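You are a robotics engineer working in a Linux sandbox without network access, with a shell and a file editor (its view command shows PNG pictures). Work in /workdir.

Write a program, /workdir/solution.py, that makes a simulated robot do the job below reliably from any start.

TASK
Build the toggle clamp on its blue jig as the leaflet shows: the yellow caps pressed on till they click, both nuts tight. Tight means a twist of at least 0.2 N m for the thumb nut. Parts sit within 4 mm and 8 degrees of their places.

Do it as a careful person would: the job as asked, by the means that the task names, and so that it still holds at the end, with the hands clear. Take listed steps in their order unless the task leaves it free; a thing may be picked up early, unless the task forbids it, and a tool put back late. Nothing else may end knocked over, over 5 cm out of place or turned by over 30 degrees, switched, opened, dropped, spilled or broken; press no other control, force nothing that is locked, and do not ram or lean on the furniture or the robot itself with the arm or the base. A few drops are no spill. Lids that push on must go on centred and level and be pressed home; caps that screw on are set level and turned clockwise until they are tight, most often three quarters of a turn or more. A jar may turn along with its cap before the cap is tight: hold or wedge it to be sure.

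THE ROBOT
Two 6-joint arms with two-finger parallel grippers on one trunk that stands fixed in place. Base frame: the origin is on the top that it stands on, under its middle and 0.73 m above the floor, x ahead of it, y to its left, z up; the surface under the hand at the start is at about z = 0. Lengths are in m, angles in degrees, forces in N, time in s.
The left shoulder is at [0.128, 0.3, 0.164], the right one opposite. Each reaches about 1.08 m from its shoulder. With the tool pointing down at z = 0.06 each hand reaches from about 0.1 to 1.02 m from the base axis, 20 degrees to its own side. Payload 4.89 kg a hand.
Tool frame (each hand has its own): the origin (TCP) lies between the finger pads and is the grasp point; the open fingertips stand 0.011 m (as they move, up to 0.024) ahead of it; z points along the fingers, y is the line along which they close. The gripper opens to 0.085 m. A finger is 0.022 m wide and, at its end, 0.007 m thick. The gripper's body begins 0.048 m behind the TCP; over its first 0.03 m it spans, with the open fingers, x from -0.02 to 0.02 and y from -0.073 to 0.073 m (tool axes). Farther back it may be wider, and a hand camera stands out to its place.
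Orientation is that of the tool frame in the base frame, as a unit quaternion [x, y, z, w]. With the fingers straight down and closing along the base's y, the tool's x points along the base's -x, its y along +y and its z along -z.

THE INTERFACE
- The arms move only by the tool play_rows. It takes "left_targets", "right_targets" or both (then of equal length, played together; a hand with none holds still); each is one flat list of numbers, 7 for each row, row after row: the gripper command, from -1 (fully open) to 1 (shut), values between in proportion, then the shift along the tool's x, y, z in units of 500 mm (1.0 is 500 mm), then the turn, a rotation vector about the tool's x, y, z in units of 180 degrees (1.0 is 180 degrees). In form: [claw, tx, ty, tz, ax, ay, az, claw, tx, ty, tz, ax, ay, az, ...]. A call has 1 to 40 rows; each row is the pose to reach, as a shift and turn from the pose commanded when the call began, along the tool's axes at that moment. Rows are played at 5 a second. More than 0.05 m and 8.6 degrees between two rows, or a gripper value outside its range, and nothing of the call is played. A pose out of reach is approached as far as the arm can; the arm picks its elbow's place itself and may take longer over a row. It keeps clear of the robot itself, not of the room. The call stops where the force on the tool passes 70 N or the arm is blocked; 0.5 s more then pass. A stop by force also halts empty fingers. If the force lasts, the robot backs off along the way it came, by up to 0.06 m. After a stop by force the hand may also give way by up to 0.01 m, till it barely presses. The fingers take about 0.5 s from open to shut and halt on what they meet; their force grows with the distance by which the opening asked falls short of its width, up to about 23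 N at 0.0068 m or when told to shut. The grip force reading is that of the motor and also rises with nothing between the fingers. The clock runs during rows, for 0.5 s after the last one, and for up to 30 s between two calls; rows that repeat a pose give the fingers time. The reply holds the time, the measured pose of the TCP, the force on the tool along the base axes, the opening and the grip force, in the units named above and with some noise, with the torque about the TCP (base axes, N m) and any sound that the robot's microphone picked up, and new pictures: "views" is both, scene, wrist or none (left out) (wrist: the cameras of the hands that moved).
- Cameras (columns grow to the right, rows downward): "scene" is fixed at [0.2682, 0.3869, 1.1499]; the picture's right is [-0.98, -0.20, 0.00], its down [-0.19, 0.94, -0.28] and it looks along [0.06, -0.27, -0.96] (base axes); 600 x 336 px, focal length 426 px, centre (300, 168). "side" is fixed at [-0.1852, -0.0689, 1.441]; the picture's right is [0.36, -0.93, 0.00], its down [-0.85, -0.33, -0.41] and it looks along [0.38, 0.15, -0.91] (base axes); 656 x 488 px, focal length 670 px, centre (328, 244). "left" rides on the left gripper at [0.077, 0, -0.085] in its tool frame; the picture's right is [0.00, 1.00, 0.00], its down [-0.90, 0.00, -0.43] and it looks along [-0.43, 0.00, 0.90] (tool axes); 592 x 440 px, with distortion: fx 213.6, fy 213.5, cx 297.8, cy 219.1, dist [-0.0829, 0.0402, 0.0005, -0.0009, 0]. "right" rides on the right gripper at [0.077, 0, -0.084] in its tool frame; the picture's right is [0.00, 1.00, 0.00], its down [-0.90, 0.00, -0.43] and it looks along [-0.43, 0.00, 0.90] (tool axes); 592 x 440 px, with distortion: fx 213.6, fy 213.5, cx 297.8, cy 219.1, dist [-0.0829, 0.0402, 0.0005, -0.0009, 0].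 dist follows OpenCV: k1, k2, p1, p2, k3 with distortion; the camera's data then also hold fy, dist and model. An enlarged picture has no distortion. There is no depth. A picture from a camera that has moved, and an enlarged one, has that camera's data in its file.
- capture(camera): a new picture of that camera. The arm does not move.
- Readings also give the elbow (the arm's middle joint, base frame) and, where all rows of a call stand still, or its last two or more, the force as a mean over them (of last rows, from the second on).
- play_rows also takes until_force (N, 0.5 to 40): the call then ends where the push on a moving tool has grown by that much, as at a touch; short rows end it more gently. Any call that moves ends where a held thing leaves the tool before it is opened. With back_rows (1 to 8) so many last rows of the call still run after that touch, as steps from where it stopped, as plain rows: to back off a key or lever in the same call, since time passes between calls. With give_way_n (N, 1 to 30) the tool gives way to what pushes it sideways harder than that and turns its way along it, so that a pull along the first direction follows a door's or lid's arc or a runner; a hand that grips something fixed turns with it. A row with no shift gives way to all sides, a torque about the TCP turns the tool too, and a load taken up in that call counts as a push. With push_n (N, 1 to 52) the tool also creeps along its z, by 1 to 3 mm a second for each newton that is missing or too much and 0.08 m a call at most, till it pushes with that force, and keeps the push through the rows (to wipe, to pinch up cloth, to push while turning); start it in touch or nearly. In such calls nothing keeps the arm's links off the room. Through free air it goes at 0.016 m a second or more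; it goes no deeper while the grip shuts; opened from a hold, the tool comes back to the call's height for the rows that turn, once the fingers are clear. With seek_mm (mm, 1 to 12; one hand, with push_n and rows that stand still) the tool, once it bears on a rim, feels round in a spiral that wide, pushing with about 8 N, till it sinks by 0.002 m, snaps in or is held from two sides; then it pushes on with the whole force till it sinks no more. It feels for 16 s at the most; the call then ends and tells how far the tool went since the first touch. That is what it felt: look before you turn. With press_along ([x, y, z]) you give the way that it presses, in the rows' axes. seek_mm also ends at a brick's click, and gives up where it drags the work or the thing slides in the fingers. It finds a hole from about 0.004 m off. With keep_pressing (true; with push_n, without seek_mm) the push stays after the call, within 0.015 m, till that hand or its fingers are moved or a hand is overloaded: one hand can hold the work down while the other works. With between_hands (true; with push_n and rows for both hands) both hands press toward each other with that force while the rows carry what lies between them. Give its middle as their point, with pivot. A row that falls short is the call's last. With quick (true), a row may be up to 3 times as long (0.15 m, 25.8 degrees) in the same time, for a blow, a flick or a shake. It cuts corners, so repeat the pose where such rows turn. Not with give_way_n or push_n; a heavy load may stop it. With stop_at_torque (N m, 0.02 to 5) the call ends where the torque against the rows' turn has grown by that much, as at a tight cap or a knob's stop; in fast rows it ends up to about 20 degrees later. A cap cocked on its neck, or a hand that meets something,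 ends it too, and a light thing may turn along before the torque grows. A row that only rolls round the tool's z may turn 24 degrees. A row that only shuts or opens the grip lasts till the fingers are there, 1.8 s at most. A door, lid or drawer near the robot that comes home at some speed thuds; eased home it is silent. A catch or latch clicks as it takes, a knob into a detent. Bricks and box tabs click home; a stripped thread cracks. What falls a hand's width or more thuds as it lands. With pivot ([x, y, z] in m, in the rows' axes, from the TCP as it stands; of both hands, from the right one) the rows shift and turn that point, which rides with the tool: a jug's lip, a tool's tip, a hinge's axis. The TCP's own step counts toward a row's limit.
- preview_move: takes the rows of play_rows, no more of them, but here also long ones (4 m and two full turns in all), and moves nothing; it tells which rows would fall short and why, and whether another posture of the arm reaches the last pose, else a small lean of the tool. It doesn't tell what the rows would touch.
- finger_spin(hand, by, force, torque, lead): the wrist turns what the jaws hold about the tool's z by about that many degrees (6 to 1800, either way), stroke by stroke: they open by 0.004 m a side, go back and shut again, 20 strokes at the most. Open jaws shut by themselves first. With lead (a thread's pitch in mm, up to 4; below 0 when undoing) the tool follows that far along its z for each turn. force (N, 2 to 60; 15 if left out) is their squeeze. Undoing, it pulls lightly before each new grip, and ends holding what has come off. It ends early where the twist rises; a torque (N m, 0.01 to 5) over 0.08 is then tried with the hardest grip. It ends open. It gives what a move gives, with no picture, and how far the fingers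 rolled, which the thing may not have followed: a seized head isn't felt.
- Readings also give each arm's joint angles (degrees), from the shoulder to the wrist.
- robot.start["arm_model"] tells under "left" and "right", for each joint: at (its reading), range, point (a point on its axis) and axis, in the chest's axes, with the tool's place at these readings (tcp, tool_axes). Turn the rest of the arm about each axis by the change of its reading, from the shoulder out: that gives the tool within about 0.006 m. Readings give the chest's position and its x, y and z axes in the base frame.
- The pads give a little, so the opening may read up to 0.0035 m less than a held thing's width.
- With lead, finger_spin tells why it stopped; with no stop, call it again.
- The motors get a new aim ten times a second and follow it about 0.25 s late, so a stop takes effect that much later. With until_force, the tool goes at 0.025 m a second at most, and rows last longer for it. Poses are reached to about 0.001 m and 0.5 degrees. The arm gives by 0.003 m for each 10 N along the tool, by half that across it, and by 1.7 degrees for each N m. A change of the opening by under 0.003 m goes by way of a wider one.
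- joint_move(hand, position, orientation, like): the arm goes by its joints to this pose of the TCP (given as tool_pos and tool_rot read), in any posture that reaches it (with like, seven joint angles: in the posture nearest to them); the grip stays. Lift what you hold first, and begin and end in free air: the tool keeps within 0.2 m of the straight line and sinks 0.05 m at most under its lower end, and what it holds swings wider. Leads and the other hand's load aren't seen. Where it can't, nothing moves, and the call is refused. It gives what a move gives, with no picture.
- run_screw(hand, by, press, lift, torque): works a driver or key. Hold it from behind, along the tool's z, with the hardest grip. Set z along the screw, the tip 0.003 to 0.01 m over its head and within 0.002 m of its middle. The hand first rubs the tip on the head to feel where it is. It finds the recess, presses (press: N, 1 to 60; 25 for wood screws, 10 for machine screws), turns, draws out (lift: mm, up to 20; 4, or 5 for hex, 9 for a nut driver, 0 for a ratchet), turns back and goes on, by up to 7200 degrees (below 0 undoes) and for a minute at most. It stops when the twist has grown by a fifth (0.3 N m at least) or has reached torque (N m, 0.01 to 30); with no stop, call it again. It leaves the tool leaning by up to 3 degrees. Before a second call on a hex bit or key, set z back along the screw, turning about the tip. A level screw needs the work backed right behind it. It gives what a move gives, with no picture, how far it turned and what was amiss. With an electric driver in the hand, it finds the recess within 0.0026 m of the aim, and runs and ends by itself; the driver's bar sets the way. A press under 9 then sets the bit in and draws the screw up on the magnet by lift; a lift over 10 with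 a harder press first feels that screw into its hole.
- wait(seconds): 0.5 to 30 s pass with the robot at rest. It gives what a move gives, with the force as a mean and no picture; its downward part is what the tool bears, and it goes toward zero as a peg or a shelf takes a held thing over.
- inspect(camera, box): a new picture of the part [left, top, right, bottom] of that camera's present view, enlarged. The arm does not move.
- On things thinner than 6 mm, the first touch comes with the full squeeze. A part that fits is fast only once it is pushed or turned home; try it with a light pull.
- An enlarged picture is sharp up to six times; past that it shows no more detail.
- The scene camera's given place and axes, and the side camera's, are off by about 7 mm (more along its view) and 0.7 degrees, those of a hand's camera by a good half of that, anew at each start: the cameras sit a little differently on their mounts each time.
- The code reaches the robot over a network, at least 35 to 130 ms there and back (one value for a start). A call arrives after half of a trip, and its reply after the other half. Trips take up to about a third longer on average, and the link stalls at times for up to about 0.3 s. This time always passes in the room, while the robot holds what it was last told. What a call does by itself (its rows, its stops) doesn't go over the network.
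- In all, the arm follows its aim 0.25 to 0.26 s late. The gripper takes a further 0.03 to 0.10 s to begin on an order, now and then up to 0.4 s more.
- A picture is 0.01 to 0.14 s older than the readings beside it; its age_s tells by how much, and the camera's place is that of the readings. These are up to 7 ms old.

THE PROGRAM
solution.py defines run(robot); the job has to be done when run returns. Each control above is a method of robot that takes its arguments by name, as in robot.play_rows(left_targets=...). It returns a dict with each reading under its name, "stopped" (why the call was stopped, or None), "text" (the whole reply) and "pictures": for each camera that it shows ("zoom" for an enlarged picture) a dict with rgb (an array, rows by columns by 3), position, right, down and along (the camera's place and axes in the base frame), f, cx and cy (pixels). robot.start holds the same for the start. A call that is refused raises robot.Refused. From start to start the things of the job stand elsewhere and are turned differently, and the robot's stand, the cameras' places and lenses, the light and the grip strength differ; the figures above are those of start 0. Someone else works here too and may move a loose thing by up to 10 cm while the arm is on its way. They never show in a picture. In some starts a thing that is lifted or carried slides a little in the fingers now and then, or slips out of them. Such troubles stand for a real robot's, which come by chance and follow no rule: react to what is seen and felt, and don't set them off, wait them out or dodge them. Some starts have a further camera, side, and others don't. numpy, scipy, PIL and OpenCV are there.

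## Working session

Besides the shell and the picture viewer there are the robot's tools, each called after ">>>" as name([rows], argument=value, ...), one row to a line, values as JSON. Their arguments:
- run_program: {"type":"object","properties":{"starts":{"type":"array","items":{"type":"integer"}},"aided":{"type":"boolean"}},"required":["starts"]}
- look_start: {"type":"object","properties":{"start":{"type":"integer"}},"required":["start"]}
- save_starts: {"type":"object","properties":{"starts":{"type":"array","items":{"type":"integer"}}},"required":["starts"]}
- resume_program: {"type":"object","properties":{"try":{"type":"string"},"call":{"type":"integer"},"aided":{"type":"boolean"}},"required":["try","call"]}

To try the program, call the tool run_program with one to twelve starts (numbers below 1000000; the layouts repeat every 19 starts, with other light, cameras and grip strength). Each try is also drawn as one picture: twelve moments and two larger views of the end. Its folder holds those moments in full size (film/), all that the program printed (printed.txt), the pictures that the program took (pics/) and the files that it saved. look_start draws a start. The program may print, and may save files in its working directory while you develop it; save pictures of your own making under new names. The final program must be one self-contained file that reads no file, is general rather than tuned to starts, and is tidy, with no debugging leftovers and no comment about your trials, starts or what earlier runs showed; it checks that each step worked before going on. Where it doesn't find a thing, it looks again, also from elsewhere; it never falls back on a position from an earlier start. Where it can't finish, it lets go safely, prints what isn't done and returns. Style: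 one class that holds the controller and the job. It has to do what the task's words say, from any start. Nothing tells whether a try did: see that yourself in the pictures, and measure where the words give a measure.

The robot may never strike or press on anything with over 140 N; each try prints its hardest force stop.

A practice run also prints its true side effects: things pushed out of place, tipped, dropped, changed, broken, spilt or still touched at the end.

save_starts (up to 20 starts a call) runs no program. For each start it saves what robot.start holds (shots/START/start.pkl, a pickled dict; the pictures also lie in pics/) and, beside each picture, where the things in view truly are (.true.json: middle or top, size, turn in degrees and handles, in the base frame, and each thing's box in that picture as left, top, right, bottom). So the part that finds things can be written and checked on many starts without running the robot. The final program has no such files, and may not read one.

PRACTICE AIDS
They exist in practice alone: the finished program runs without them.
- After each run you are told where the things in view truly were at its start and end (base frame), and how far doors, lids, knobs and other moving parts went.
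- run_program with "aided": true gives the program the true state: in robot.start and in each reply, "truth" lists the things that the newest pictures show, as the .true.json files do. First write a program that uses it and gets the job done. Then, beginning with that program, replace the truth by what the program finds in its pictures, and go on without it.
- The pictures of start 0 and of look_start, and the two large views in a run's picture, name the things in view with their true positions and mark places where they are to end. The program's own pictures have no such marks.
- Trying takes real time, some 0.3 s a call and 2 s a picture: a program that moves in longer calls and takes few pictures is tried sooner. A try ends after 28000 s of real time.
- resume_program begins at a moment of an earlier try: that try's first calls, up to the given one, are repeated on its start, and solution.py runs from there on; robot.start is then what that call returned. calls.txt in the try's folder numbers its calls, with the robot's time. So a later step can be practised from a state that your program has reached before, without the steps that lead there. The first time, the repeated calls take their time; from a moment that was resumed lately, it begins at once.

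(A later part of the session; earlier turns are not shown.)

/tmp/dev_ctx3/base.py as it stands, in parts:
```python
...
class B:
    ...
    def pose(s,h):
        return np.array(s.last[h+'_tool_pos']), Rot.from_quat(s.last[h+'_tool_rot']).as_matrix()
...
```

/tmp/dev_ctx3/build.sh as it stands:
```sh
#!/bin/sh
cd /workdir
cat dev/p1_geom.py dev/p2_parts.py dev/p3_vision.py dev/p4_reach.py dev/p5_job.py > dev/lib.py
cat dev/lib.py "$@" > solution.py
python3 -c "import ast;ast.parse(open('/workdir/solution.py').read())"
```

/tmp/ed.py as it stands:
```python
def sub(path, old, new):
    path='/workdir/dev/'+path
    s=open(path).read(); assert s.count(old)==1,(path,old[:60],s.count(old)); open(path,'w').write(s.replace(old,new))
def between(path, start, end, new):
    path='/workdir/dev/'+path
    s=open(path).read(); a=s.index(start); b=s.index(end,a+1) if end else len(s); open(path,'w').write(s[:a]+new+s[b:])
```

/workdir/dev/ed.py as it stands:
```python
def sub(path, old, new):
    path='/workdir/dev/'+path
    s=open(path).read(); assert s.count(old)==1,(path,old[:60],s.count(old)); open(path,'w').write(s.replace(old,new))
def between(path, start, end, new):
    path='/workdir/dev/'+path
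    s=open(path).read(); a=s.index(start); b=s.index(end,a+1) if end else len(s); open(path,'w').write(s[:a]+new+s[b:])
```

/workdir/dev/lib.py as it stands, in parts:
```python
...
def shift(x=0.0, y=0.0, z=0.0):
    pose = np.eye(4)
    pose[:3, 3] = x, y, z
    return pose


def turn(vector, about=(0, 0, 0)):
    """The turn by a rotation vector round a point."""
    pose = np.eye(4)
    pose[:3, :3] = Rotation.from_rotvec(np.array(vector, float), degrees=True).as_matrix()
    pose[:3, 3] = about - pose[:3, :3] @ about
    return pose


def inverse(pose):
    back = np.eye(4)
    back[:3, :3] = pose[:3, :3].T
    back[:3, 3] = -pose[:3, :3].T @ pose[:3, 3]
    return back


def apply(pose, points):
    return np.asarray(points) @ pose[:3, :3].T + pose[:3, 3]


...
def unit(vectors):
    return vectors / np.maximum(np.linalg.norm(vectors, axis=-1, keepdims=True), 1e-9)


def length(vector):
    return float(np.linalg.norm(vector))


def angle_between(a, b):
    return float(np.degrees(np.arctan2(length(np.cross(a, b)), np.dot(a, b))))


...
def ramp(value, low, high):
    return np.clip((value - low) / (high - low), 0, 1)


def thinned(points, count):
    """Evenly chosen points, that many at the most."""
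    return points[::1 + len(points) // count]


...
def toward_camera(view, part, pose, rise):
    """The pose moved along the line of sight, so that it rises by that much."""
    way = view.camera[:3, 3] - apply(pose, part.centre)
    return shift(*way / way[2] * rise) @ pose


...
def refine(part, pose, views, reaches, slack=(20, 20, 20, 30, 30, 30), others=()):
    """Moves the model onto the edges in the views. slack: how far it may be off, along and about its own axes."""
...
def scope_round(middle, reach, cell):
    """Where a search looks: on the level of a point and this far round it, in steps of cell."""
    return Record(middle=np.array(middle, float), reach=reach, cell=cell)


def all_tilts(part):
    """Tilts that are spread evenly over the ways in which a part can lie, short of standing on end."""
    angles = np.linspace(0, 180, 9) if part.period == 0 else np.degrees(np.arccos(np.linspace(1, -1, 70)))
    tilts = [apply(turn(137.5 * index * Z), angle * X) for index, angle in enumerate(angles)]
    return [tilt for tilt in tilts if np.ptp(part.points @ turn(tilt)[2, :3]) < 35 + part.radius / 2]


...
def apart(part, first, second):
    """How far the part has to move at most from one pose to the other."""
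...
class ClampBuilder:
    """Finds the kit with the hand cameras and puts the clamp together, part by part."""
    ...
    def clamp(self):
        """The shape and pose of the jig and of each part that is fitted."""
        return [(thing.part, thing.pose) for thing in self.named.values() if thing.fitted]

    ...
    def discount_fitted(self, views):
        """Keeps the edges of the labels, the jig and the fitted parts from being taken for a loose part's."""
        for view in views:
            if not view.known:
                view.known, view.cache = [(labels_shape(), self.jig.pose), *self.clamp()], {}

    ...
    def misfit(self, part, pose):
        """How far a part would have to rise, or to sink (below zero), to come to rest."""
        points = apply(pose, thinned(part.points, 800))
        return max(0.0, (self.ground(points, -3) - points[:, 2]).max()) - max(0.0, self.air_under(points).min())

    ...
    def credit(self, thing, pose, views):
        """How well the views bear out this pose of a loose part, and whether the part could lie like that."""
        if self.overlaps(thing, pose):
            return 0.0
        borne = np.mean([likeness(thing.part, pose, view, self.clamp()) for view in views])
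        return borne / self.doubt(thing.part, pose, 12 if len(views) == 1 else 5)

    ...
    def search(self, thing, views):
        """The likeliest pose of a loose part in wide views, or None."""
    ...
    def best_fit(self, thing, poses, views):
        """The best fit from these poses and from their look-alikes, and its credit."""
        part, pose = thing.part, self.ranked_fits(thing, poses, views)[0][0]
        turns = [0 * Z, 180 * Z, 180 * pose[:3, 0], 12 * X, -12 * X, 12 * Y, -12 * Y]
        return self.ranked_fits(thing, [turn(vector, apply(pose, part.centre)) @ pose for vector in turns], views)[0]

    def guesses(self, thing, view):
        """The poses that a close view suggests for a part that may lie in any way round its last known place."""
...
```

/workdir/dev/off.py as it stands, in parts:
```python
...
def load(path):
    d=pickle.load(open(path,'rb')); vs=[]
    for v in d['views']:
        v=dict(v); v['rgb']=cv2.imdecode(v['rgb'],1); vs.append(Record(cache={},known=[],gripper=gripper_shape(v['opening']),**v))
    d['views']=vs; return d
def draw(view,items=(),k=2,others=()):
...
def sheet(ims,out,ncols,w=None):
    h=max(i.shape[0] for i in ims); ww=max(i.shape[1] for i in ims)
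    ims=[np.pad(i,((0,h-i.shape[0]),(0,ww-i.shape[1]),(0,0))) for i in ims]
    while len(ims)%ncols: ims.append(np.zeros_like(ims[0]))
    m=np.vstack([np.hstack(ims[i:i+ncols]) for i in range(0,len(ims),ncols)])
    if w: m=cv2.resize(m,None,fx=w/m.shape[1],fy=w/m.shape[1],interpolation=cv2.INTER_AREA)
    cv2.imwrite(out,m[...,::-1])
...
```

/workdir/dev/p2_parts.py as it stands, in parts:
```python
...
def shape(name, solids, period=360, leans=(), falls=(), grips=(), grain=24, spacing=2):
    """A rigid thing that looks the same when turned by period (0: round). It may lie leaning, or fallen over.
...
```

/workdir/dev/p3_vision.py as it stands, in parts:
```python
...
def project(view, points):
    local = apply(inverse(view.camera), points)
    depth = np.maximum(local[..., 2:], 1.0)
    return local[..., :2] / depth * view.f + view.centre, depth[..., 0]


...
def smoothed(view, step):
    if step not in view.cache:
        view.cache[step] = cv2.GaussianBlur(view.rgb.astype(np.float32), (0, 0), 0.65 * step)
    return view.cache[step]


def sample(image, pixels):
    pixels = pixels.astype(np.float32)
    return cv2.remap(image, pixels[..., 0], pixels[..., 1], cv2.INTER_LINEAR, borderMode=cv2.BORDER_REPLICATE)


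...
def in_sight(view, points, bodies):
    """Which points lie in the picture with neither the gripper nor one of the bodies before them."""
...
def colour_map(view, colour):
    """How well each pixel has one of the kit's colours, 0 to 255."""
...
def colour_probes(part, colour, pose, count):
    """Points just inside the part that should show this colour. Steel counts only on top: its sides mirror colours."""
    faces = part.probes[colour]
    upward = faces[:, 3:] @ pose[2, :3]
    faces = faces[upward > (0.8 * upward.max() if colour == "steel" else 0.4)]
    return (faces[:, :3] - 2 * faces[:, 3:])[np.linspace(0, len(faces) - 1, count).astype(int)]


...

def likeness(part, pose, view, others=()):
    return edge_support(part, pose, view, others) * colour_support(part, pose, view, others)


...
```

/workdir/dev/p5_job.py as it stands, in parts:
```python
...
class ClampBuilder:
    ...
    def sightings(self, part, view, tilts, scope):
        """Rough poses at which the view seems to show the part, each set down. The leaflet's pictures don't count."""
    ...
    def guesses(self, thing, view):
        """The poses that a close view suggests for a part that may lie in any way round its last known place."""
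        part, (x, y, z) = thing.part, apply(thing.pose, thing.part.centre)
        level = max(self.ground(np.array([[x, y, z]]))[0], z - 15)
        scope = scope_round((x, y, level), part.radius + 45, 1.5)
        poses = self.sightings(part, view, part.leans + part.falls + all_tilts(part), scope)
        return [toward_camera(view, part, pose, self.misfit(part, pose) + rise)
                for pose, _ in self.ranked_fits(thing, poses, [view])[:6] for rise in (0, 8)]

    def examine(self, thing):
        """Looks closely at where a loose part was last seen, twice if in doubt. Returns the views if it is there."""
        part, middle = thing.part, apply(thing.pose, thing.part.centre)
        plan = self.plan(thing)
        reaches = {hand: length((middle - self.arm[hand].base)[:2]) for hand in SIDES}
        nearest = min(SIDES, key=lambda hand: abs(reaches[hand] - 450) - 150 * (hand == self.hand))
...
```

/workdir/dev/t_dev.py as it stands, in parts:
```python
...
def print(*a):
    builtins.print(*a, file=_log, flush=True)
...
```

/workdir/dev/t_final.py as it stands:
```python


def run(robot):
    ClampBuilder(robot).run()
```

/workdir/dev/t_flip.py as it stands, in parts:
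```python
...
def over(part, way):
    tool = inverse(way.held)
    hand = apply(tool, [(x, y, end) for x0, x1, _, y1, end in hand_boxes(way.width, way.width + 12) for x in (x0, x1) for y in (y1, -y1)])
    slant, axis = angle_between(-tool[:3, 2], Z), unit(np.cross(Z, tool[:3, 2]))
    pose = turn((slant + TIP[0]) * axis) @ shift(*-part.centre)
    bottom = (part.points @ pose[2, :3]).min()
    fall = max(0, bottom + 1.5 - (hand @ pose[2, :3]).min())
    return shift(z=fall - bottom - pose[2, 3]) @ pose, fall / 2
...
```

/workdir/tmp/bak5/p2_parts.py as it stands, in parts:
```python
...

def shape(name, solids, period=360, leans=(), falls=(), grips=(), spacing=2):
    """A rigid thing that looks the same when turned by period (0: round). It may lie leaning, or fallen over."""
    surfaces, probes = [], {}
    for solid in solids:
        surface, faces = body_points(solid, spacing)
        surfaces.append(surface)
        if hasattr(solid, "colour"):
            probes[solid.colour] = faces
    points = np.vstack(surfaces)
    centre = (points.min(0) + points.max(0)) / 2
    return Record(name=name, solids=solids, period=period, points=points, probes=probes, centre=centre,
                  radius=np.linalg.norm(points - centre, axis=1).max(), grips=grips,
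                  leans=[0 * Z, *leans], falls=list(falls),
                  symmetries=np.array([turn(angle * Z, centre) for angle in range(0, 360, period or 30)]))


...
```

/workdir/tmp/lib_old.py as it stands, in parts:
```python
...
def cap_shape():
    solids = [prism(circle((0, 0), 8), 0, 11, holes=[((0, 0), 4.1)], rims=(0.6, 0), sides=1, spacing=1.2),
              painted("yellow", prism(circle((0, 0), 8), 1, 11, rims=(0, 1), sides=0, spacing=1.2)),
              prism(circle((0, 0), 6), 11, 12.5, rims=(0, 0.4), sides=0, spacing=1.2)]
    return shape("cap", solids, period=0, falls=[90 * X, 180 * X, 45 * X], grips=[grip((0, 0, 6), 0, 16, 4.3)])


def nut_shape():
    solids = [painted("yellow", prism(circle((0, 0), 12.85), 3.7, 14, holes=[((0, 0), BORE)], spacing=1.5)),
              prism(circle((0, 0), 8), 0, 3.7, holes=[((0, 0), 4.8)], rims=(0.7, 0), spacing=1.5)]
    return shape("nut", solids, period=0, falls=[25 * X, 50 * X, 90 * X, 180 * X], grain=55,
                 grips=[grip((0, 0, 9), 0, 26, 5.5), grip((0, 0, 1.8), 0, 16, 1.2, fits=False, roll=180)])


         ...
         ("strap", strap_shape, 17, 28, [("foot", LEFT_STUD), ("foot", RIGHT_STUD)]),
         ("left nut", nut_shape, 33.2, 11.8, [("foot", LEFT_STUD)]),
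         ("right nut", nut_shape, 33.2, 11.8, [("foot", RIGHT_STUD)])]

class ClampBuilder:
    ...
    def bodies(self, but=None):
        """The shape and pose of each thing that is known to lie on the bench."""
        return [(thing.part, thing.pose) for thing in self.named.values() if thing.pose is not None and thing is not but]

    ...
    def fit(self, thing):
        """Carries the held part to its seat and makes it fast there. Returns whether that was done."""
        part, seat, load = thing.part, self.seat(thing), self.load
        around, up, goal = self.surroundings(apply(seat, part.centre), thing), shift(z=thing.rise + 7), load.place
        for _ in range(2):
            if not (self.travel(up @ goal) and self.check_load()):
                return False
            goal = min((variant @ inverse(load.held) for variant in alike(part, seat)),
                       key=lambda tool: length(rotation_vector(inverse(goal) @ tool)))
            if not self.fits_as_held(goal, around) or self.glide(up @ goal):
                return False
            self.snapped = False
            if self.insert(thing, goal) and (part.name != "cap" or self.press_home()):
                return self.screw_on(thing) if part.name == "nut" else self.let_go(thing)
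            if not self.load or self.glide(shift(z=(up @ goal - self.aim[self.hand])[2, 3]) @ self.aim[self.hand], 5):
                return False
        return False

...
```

```bash
cd /workdir/dev && for f in o_bench.py o_det2.py o_cmp.py o_nut.py; do echo "## $f"; cat $f | cut -c1-220 | head -40; done; ls ../runs/*/views.pkl | wc -l; ls ../runs/0{22,23,24,30}*/views.pkl; grep -n "grain" p?_*.py; grep -n "colour_probes\|colour_support" p?_*.py; nproc
```

```text
## o_bench.py
from off import *
import resource, multiprocessing as mp
cv2.setNumThreads(1)
def one(s):
    d=load(f'../tmp/survey{s}.pkl' if isinstance(s,int) else f'../runs/{s}/views.pkl'); n=s if isinstance(s,int) else int(s.split('start')[1])
    b=ClampBuilder(Record(start=pickle.load(open(f'../shots/{n%19}/start.pkl','rb')))); b.jig.pose=d['jig']
    views=[v for v in d['views'] if v.tag=='survey'][:6]; d=None
    t0=time.time(); b.take_stock(views); out=f'{s}: {time.time()-t0:.0f}s {resource.getrusage(0).ru_maxrss//1000}MB'; T=truth(n); sc=[]
    for t in b.things:
        if t.pose is None: out+=f' [{t.name} MISSING]'; continue
        c=apply(t.pose,t.part.centre); tr=min((x for x in T if x[0]==t.part.name),key=lambda x:length(x[1]-c))
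        e=length(tr[1]-c); dy=abs((heading(t.pose[:3,0])-tr[2]+t.part.period/2)%t.part.period-t.part.period/2) if t.part.period else 0; tl=angle_between(t.pose[:3,2],Z)
        C=[c for v in views for f in range(4) for c in v.cache.get((t.part.name,f),[])]; k=max(c[1] for c in C if c[0] is t.pose); sc.append(k)
        F=[c[1] for c in C if min(length(x[1]-apply(c[0],t.part.centre)) for x in T if x[0] in PARTS)>40]
        if F and max(F)>k-0.15: out+=f' ({t.name} {k:.2f} false {max(F):.2f})'
        if e>6 or (dy>8 and tr[3]<45) or abs(tl-tr[3])>10: out+=f' [{t.name} e{e:.0f} yaw{dy:.0f} tilt{tl:.0f}/{tr[3]} k{k:.2f}'+(f' at {c.round()}]' if e>30 else ']')
    pickle.dump(({t.name:t.pose for t in b.things},b.jig.pose),open(f'../tmp/stock{s}.pkl','wb'))
    return out+f' min {min(sc):.2f}'
if __name__=='__main__':
    L=[int(a) if a.isdigit() else a for a in sys.argv[1:]] or list(range(19))
    with mp.Pool(2,maxtasksperchild=1) as p:
        for o in p.imap(one,L): print(o,flush=True)
## o_det2.py
from off import *
jig=jig_shape()
def ground(J,points):
    x,y,_=apply(inverse(J),points).T
    return np.where((abs(x-30)<134.4)&(abs(y-37.4)<97),25.,np.where((abs(x-30)<380)&(abs(y-60.5)<160),10.,0.))
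def grounded(J,part,pose,eye):
    for _ in range(2):
        pts=apply(pose,part.points[::3]); way=eye-apply(pose,part.centre)
        pose=shift(*way/way[2]*(ground(J,pts)-pts[:,2]).max())@pose
    return pose
def tex(part,pose,v):
    pts=apply(pose,np.vstack(list(part.probes.values()))); px=project(v,pts)[0]; im=smoothed(v,1)
    k=v.f/np.median(project(v,pts)[1])*0.8
    g=np.hypot(*[np.linalg.norm(sample(im,(px+d)[None])[0]-sample(im,(px-d)[None])[0],axis=1) for d in k*np.eye(2)])
    return np.median(g)
for s in map(int,sys.argv[1:]):
    d=load(f'../tmp/survey{s}.pkl'); J=d['jig']; T=truth(s); vs=[v for v in d['views'] if v.tag=='survey']
    t0=time.time()
    for name,part in PARTS.items():
        found=[]
        for i,v in enumerate(vs):
            for p in [p for rest in part.rests[:1+(name=='strap')] for p in match_outline(v,part,rest,6-3*(rest[2,2]<1),2.5,3)]:
                pass
                p=refine(part,p,[v],(4,3,2,1.5,1,1),(10,10,3,10,10,10))
                found.append((likeness(part,p,v),i,p))
        found.sort(key=lambda f:-f[0]); out=[]; kept=[]; got=set()
        for sc,i,p in found:
            c=apply(p,part.centre)
            near=[(length((c-t[1])[:2]),t) for t in T if t[0]==name]; dist,t=min(near,key=lambda a:a[0])
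            dy=wrap((heading(p[:3,0])-t[2])*360/part.period)*part.period/360 if part.period else 0
            if dist<8 and abs(dy)<10:
                if tuple(t[1]) not in got: out.append(f'{sc:.2f}' + (f' t{t[3]}' if t[3] else '')); got.add(tuple(t[1]))
            elif len(kept)<1:
                kept.append(1); o=min(T,key=lambda t:length((c-t[1])[:2])); out.append(f'X{sc:.2f}{o[0] if length((c-o[1])[:2])<70 else c[:2].round()}')
        print(name,' '.join(out),end=' | ')
    print(s,f'{time.time()-t0:.0f}s')
## o_cmp.py
# o_cmp.py RUN... : old and new likeness of every logged fit
from off import *
import importlib.util, collections
spec=importlib.util.spec_from_file_location('old','/workdir/tmp/lib_old.py'); old=importlib.util.module_from_spec(spec); spec.loader.exec_module(old)
R=collections.defaultdict(list)
for run in sys.argv[1:]:
    d=load(f'../runs/{run}/views.pkl'); s=int(run.split('start')[1].split('_')[0])%19
    b=ClampBuilder(Record(start=pickle.load(open(f'../shots/{s}/start.pkl','rb')))); names=[t.name for t in b.things]
    for v in d['views']:
        if not v.fits: continue
        name,p=v.fits[-1]; t=b.named[name]
        for n,o in b.named.items(): o.pose=v.state[n]; o.fitted=n=='jig' or names.index(n)<names.index(name)
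        if v.tag in('examine','pick'): b.discount_fitted([v]); others=b.clamp()
        else: others=b.bodies(t)
        R[v.tag,t.part.name].append((old.likeness(t.part,p,v,others),likeness(t.part,p,v,others),run[:3]+run[9:],v.index)); v.cache.clear()
for k in sorted(R):
    a=np.array([r[:2] for r in R[k]]); w=min(R[k],key=lambda r:r[1]-r[0]); m=min(R[k],key=lambda r:r[1])
    print(k,len(a),'median',np.median(a,0),'min',a.min(0),m[2:],'worst change',np.round(w[:2],2),w[2:])
## o_nut.py
from off import *
nut=PARTS['nut']
ims=[]
for run,idx in (('021_start22',[108,109,116,157,159,160,161,187,188]),('021_start23',[91,94,97]),('021_start26',[87,88,95])):
    d=load(f'/workdir/runs/{run}/views.pkl')
    for i in idx:
        v=d['views'][i]; p=v.fits[-1][1]
        q=refine(nut,p,[v],(2,1.5,1,.7,.5),(3,3,3,5,5,5))
        pts=apply(p,colour_probes(nut,'yellow',p,100)); pix,depth=project(v,pts[None]); image=smoothed(v,1)
        steps=np.eye(2)*0.8*v.f/np.median(depth)
        tex=np.linalg.norm([sample(image,pix+s)-sample(image,pix-s) for s in steps],axis=(0,3))
        print(run,i,v.tag,'edge %.2f col %.2f'%(edge_support(nut,p,v),colour_support(nut,p,v)),'alone %.2f'%edge_support(nut,q,v),'yellow %.0f tex %.0f'%(sample(colour_map(v,'yellow'),pix).mean(),np.median(tex)), (apply(
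        im=draw(v,[(nut,p)],k=2); c=(project(v,apply(p,nut.centre))[0]*2).astype(int); r=int(22*2*v.f/np.median(depth))
        im=np.pad(im,((r,r),(r,r),(0,0)))[c[1]:c[1]+2*r,c[0]:c[0]+2*r]; im=cv2.resize(im,(375,375)); cv2.putText(im,f'{i}',(5,18),0,0.6,(255,0,0),2); ims.append(im)
sheet(ims,'/workdir/tmp/v.png',4)
75
../runs/022_start38/views.pkl
../runs/022_start39/views.pkl
../runs/022_start47/views.pkl
../runs/022_start48/views.pkl
../runs/022_start52/views.pkl
../runs/022_start53/views.pkl
../runs/023_start40/views.pkl
../runs/023_start41/views.pkl
../runs/023_start42/views.pkl
../runs/023_start45/views.pkl
../runs/023_start55/views.pkl
../runs/023_start56/views.pkl
../runs/024_start62/views.pkl
../runs/024_start63/views.pkl
../runs/024_start65/views.pkl
../runs/024_start68/views.pkl
../runs/024_start69/views.pkl
../runs/024_start70/views.pkl
../runs/030_start53/views.pkl
../runs/030_start73/views.pkl
../runs/030_start76/views.pkl
../runs/030_start77/views.pkl
p2_parts.py:36:def shape(name, solids, period=360, leans=(), falls=(), grips=(), grain=24, spacing=2):
p2_parts.py:39:    grain is the contrast that its surface may show.
p2_parts.py:50:                  radius=np.linalg.norm(points - centre, axis=1).max(), grips=grips, grain=grain,
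p2_parts.py:171:    return shape("nut", solids, period=0, falls=[25 * X, 50 * X, 90 * X, 180 * X], grain=55,
p3_vision.py:200:        plain = ramp(np.median(np.linalg.norm(slopes, axis=(0, 3))) - part.grain, 42, 0)
p3_vision.py:175:def colour_probes(part, colour, pose, count):
p3_vision.py:183:def colour_support(part, pose, view, others=()):
p3_vision.py:191:        points = apply(pose, colour_probes(part, colour, pose, 100))
p3_vision.py:206:    return edge_support(part, pose, view, others) * colour_support(part, pose, view, others)
p3_vision.py:260:              for point in colour_probes(part, colour, lying, 12 if colour == "steel" else 30)]
p5_job.py:324:                    and in_sight(view, points, ()).mean() > 0.6 and colour_support(part, pose, view) > 0.4)
2
```

```bash
cd /workdir && cp dev/lib.py tmp/lib_old.py && cd dev && (python o_bench.py 022_start38 022_start39 022_start47 022_start48 022_start52 022_start53 023_start40 023_start41 023_start42 023_start45 023_start55 023_start56 024_start62 024_start63 024_start65 024_start68 024_start69 024_start70 > ../tmp/bench_old.txt; cat ../tmp/bench_old.txt); sed -n 30,52p p2_parts.py
```

```text
022_start38: 22s 218MB min 0.60
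022_start39: 12s 186MB min 0.65
022_start47: 20s 213MB min 0.66
022_start48: 55s 213MB min 0.61
022_start52: 20s 218MB min 0.65
022_start53: 44s 271MB min 0.57
023_start40: 52s 275MB min 0.56
023_start41: 22s 213MB min 0.68
023_start42: 44s 233MB min 0.55
023_start45: 24s 231MB min 0.62
023_start55: 29s 223MB min 0.62
023_start56: 44s 239MB min 0.54
024_start62: 15s 191MB min 0.67
024_start63: 29s 210MB min 0.66
024_start65: 33s 226MB min 0.63
024_start68: 74s 269MB min 0.58
024_start69: 45s 226MB [link e7 yaw0 tilt4/0 k0.69] (handle 0.46 false 0.35) [right cap e2 yaw0 tilt13/90 k0.56] min 0.46
024_start70: 48s 268MB min 0.54
    outward = winding * np.cross(np.c_[ways, np.zeros(len(ways))], Z)
    faces = [(layer(inner, high[2]), Z), (layer(inner, low[2]), -Z), (layer(rim, (low[2] + high[2]) / 2), outward)]
    return np.vstack(surface), np.vstack([np.c_[points, np.broadcast_to(normals @ solid.frame[:3, :3].T, points.shape)]
                                          for points, normals in faces])


def shape(name, solids, period=360, leans=(), falls=(), grips=(), grain=24, spacing=2):
    """A rigid thing that looks the same when turned by period (0: round). It may lie leaning, or fallen over.

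    grain is the contrast that its surface may show.
    """
    surfaces, probes = [], {}
    for solid in solids:
        surface, faces = body_points(solid, spacing)
        surfaces.append(surface)
        if hasattr(solid, "colour"):
            probes[solid.colour] = faces
    points = np.vstack(surfaces)
    centre = (points.min(0) + points.max(0)) / 2
    return Record(name=name, solids=solids, period=period, points=points, probes=probes, centre=centre,
                  radius=np.linalg.norm(points - centre, axis=1).max(), grips=grips, grain=grain,
                  leans=[0 * Z, *leans], falls=list(falls),
                  symmetries=np.array([turn(angle * Z, centre) for angle in range(0, 360, period or 30)]))
```

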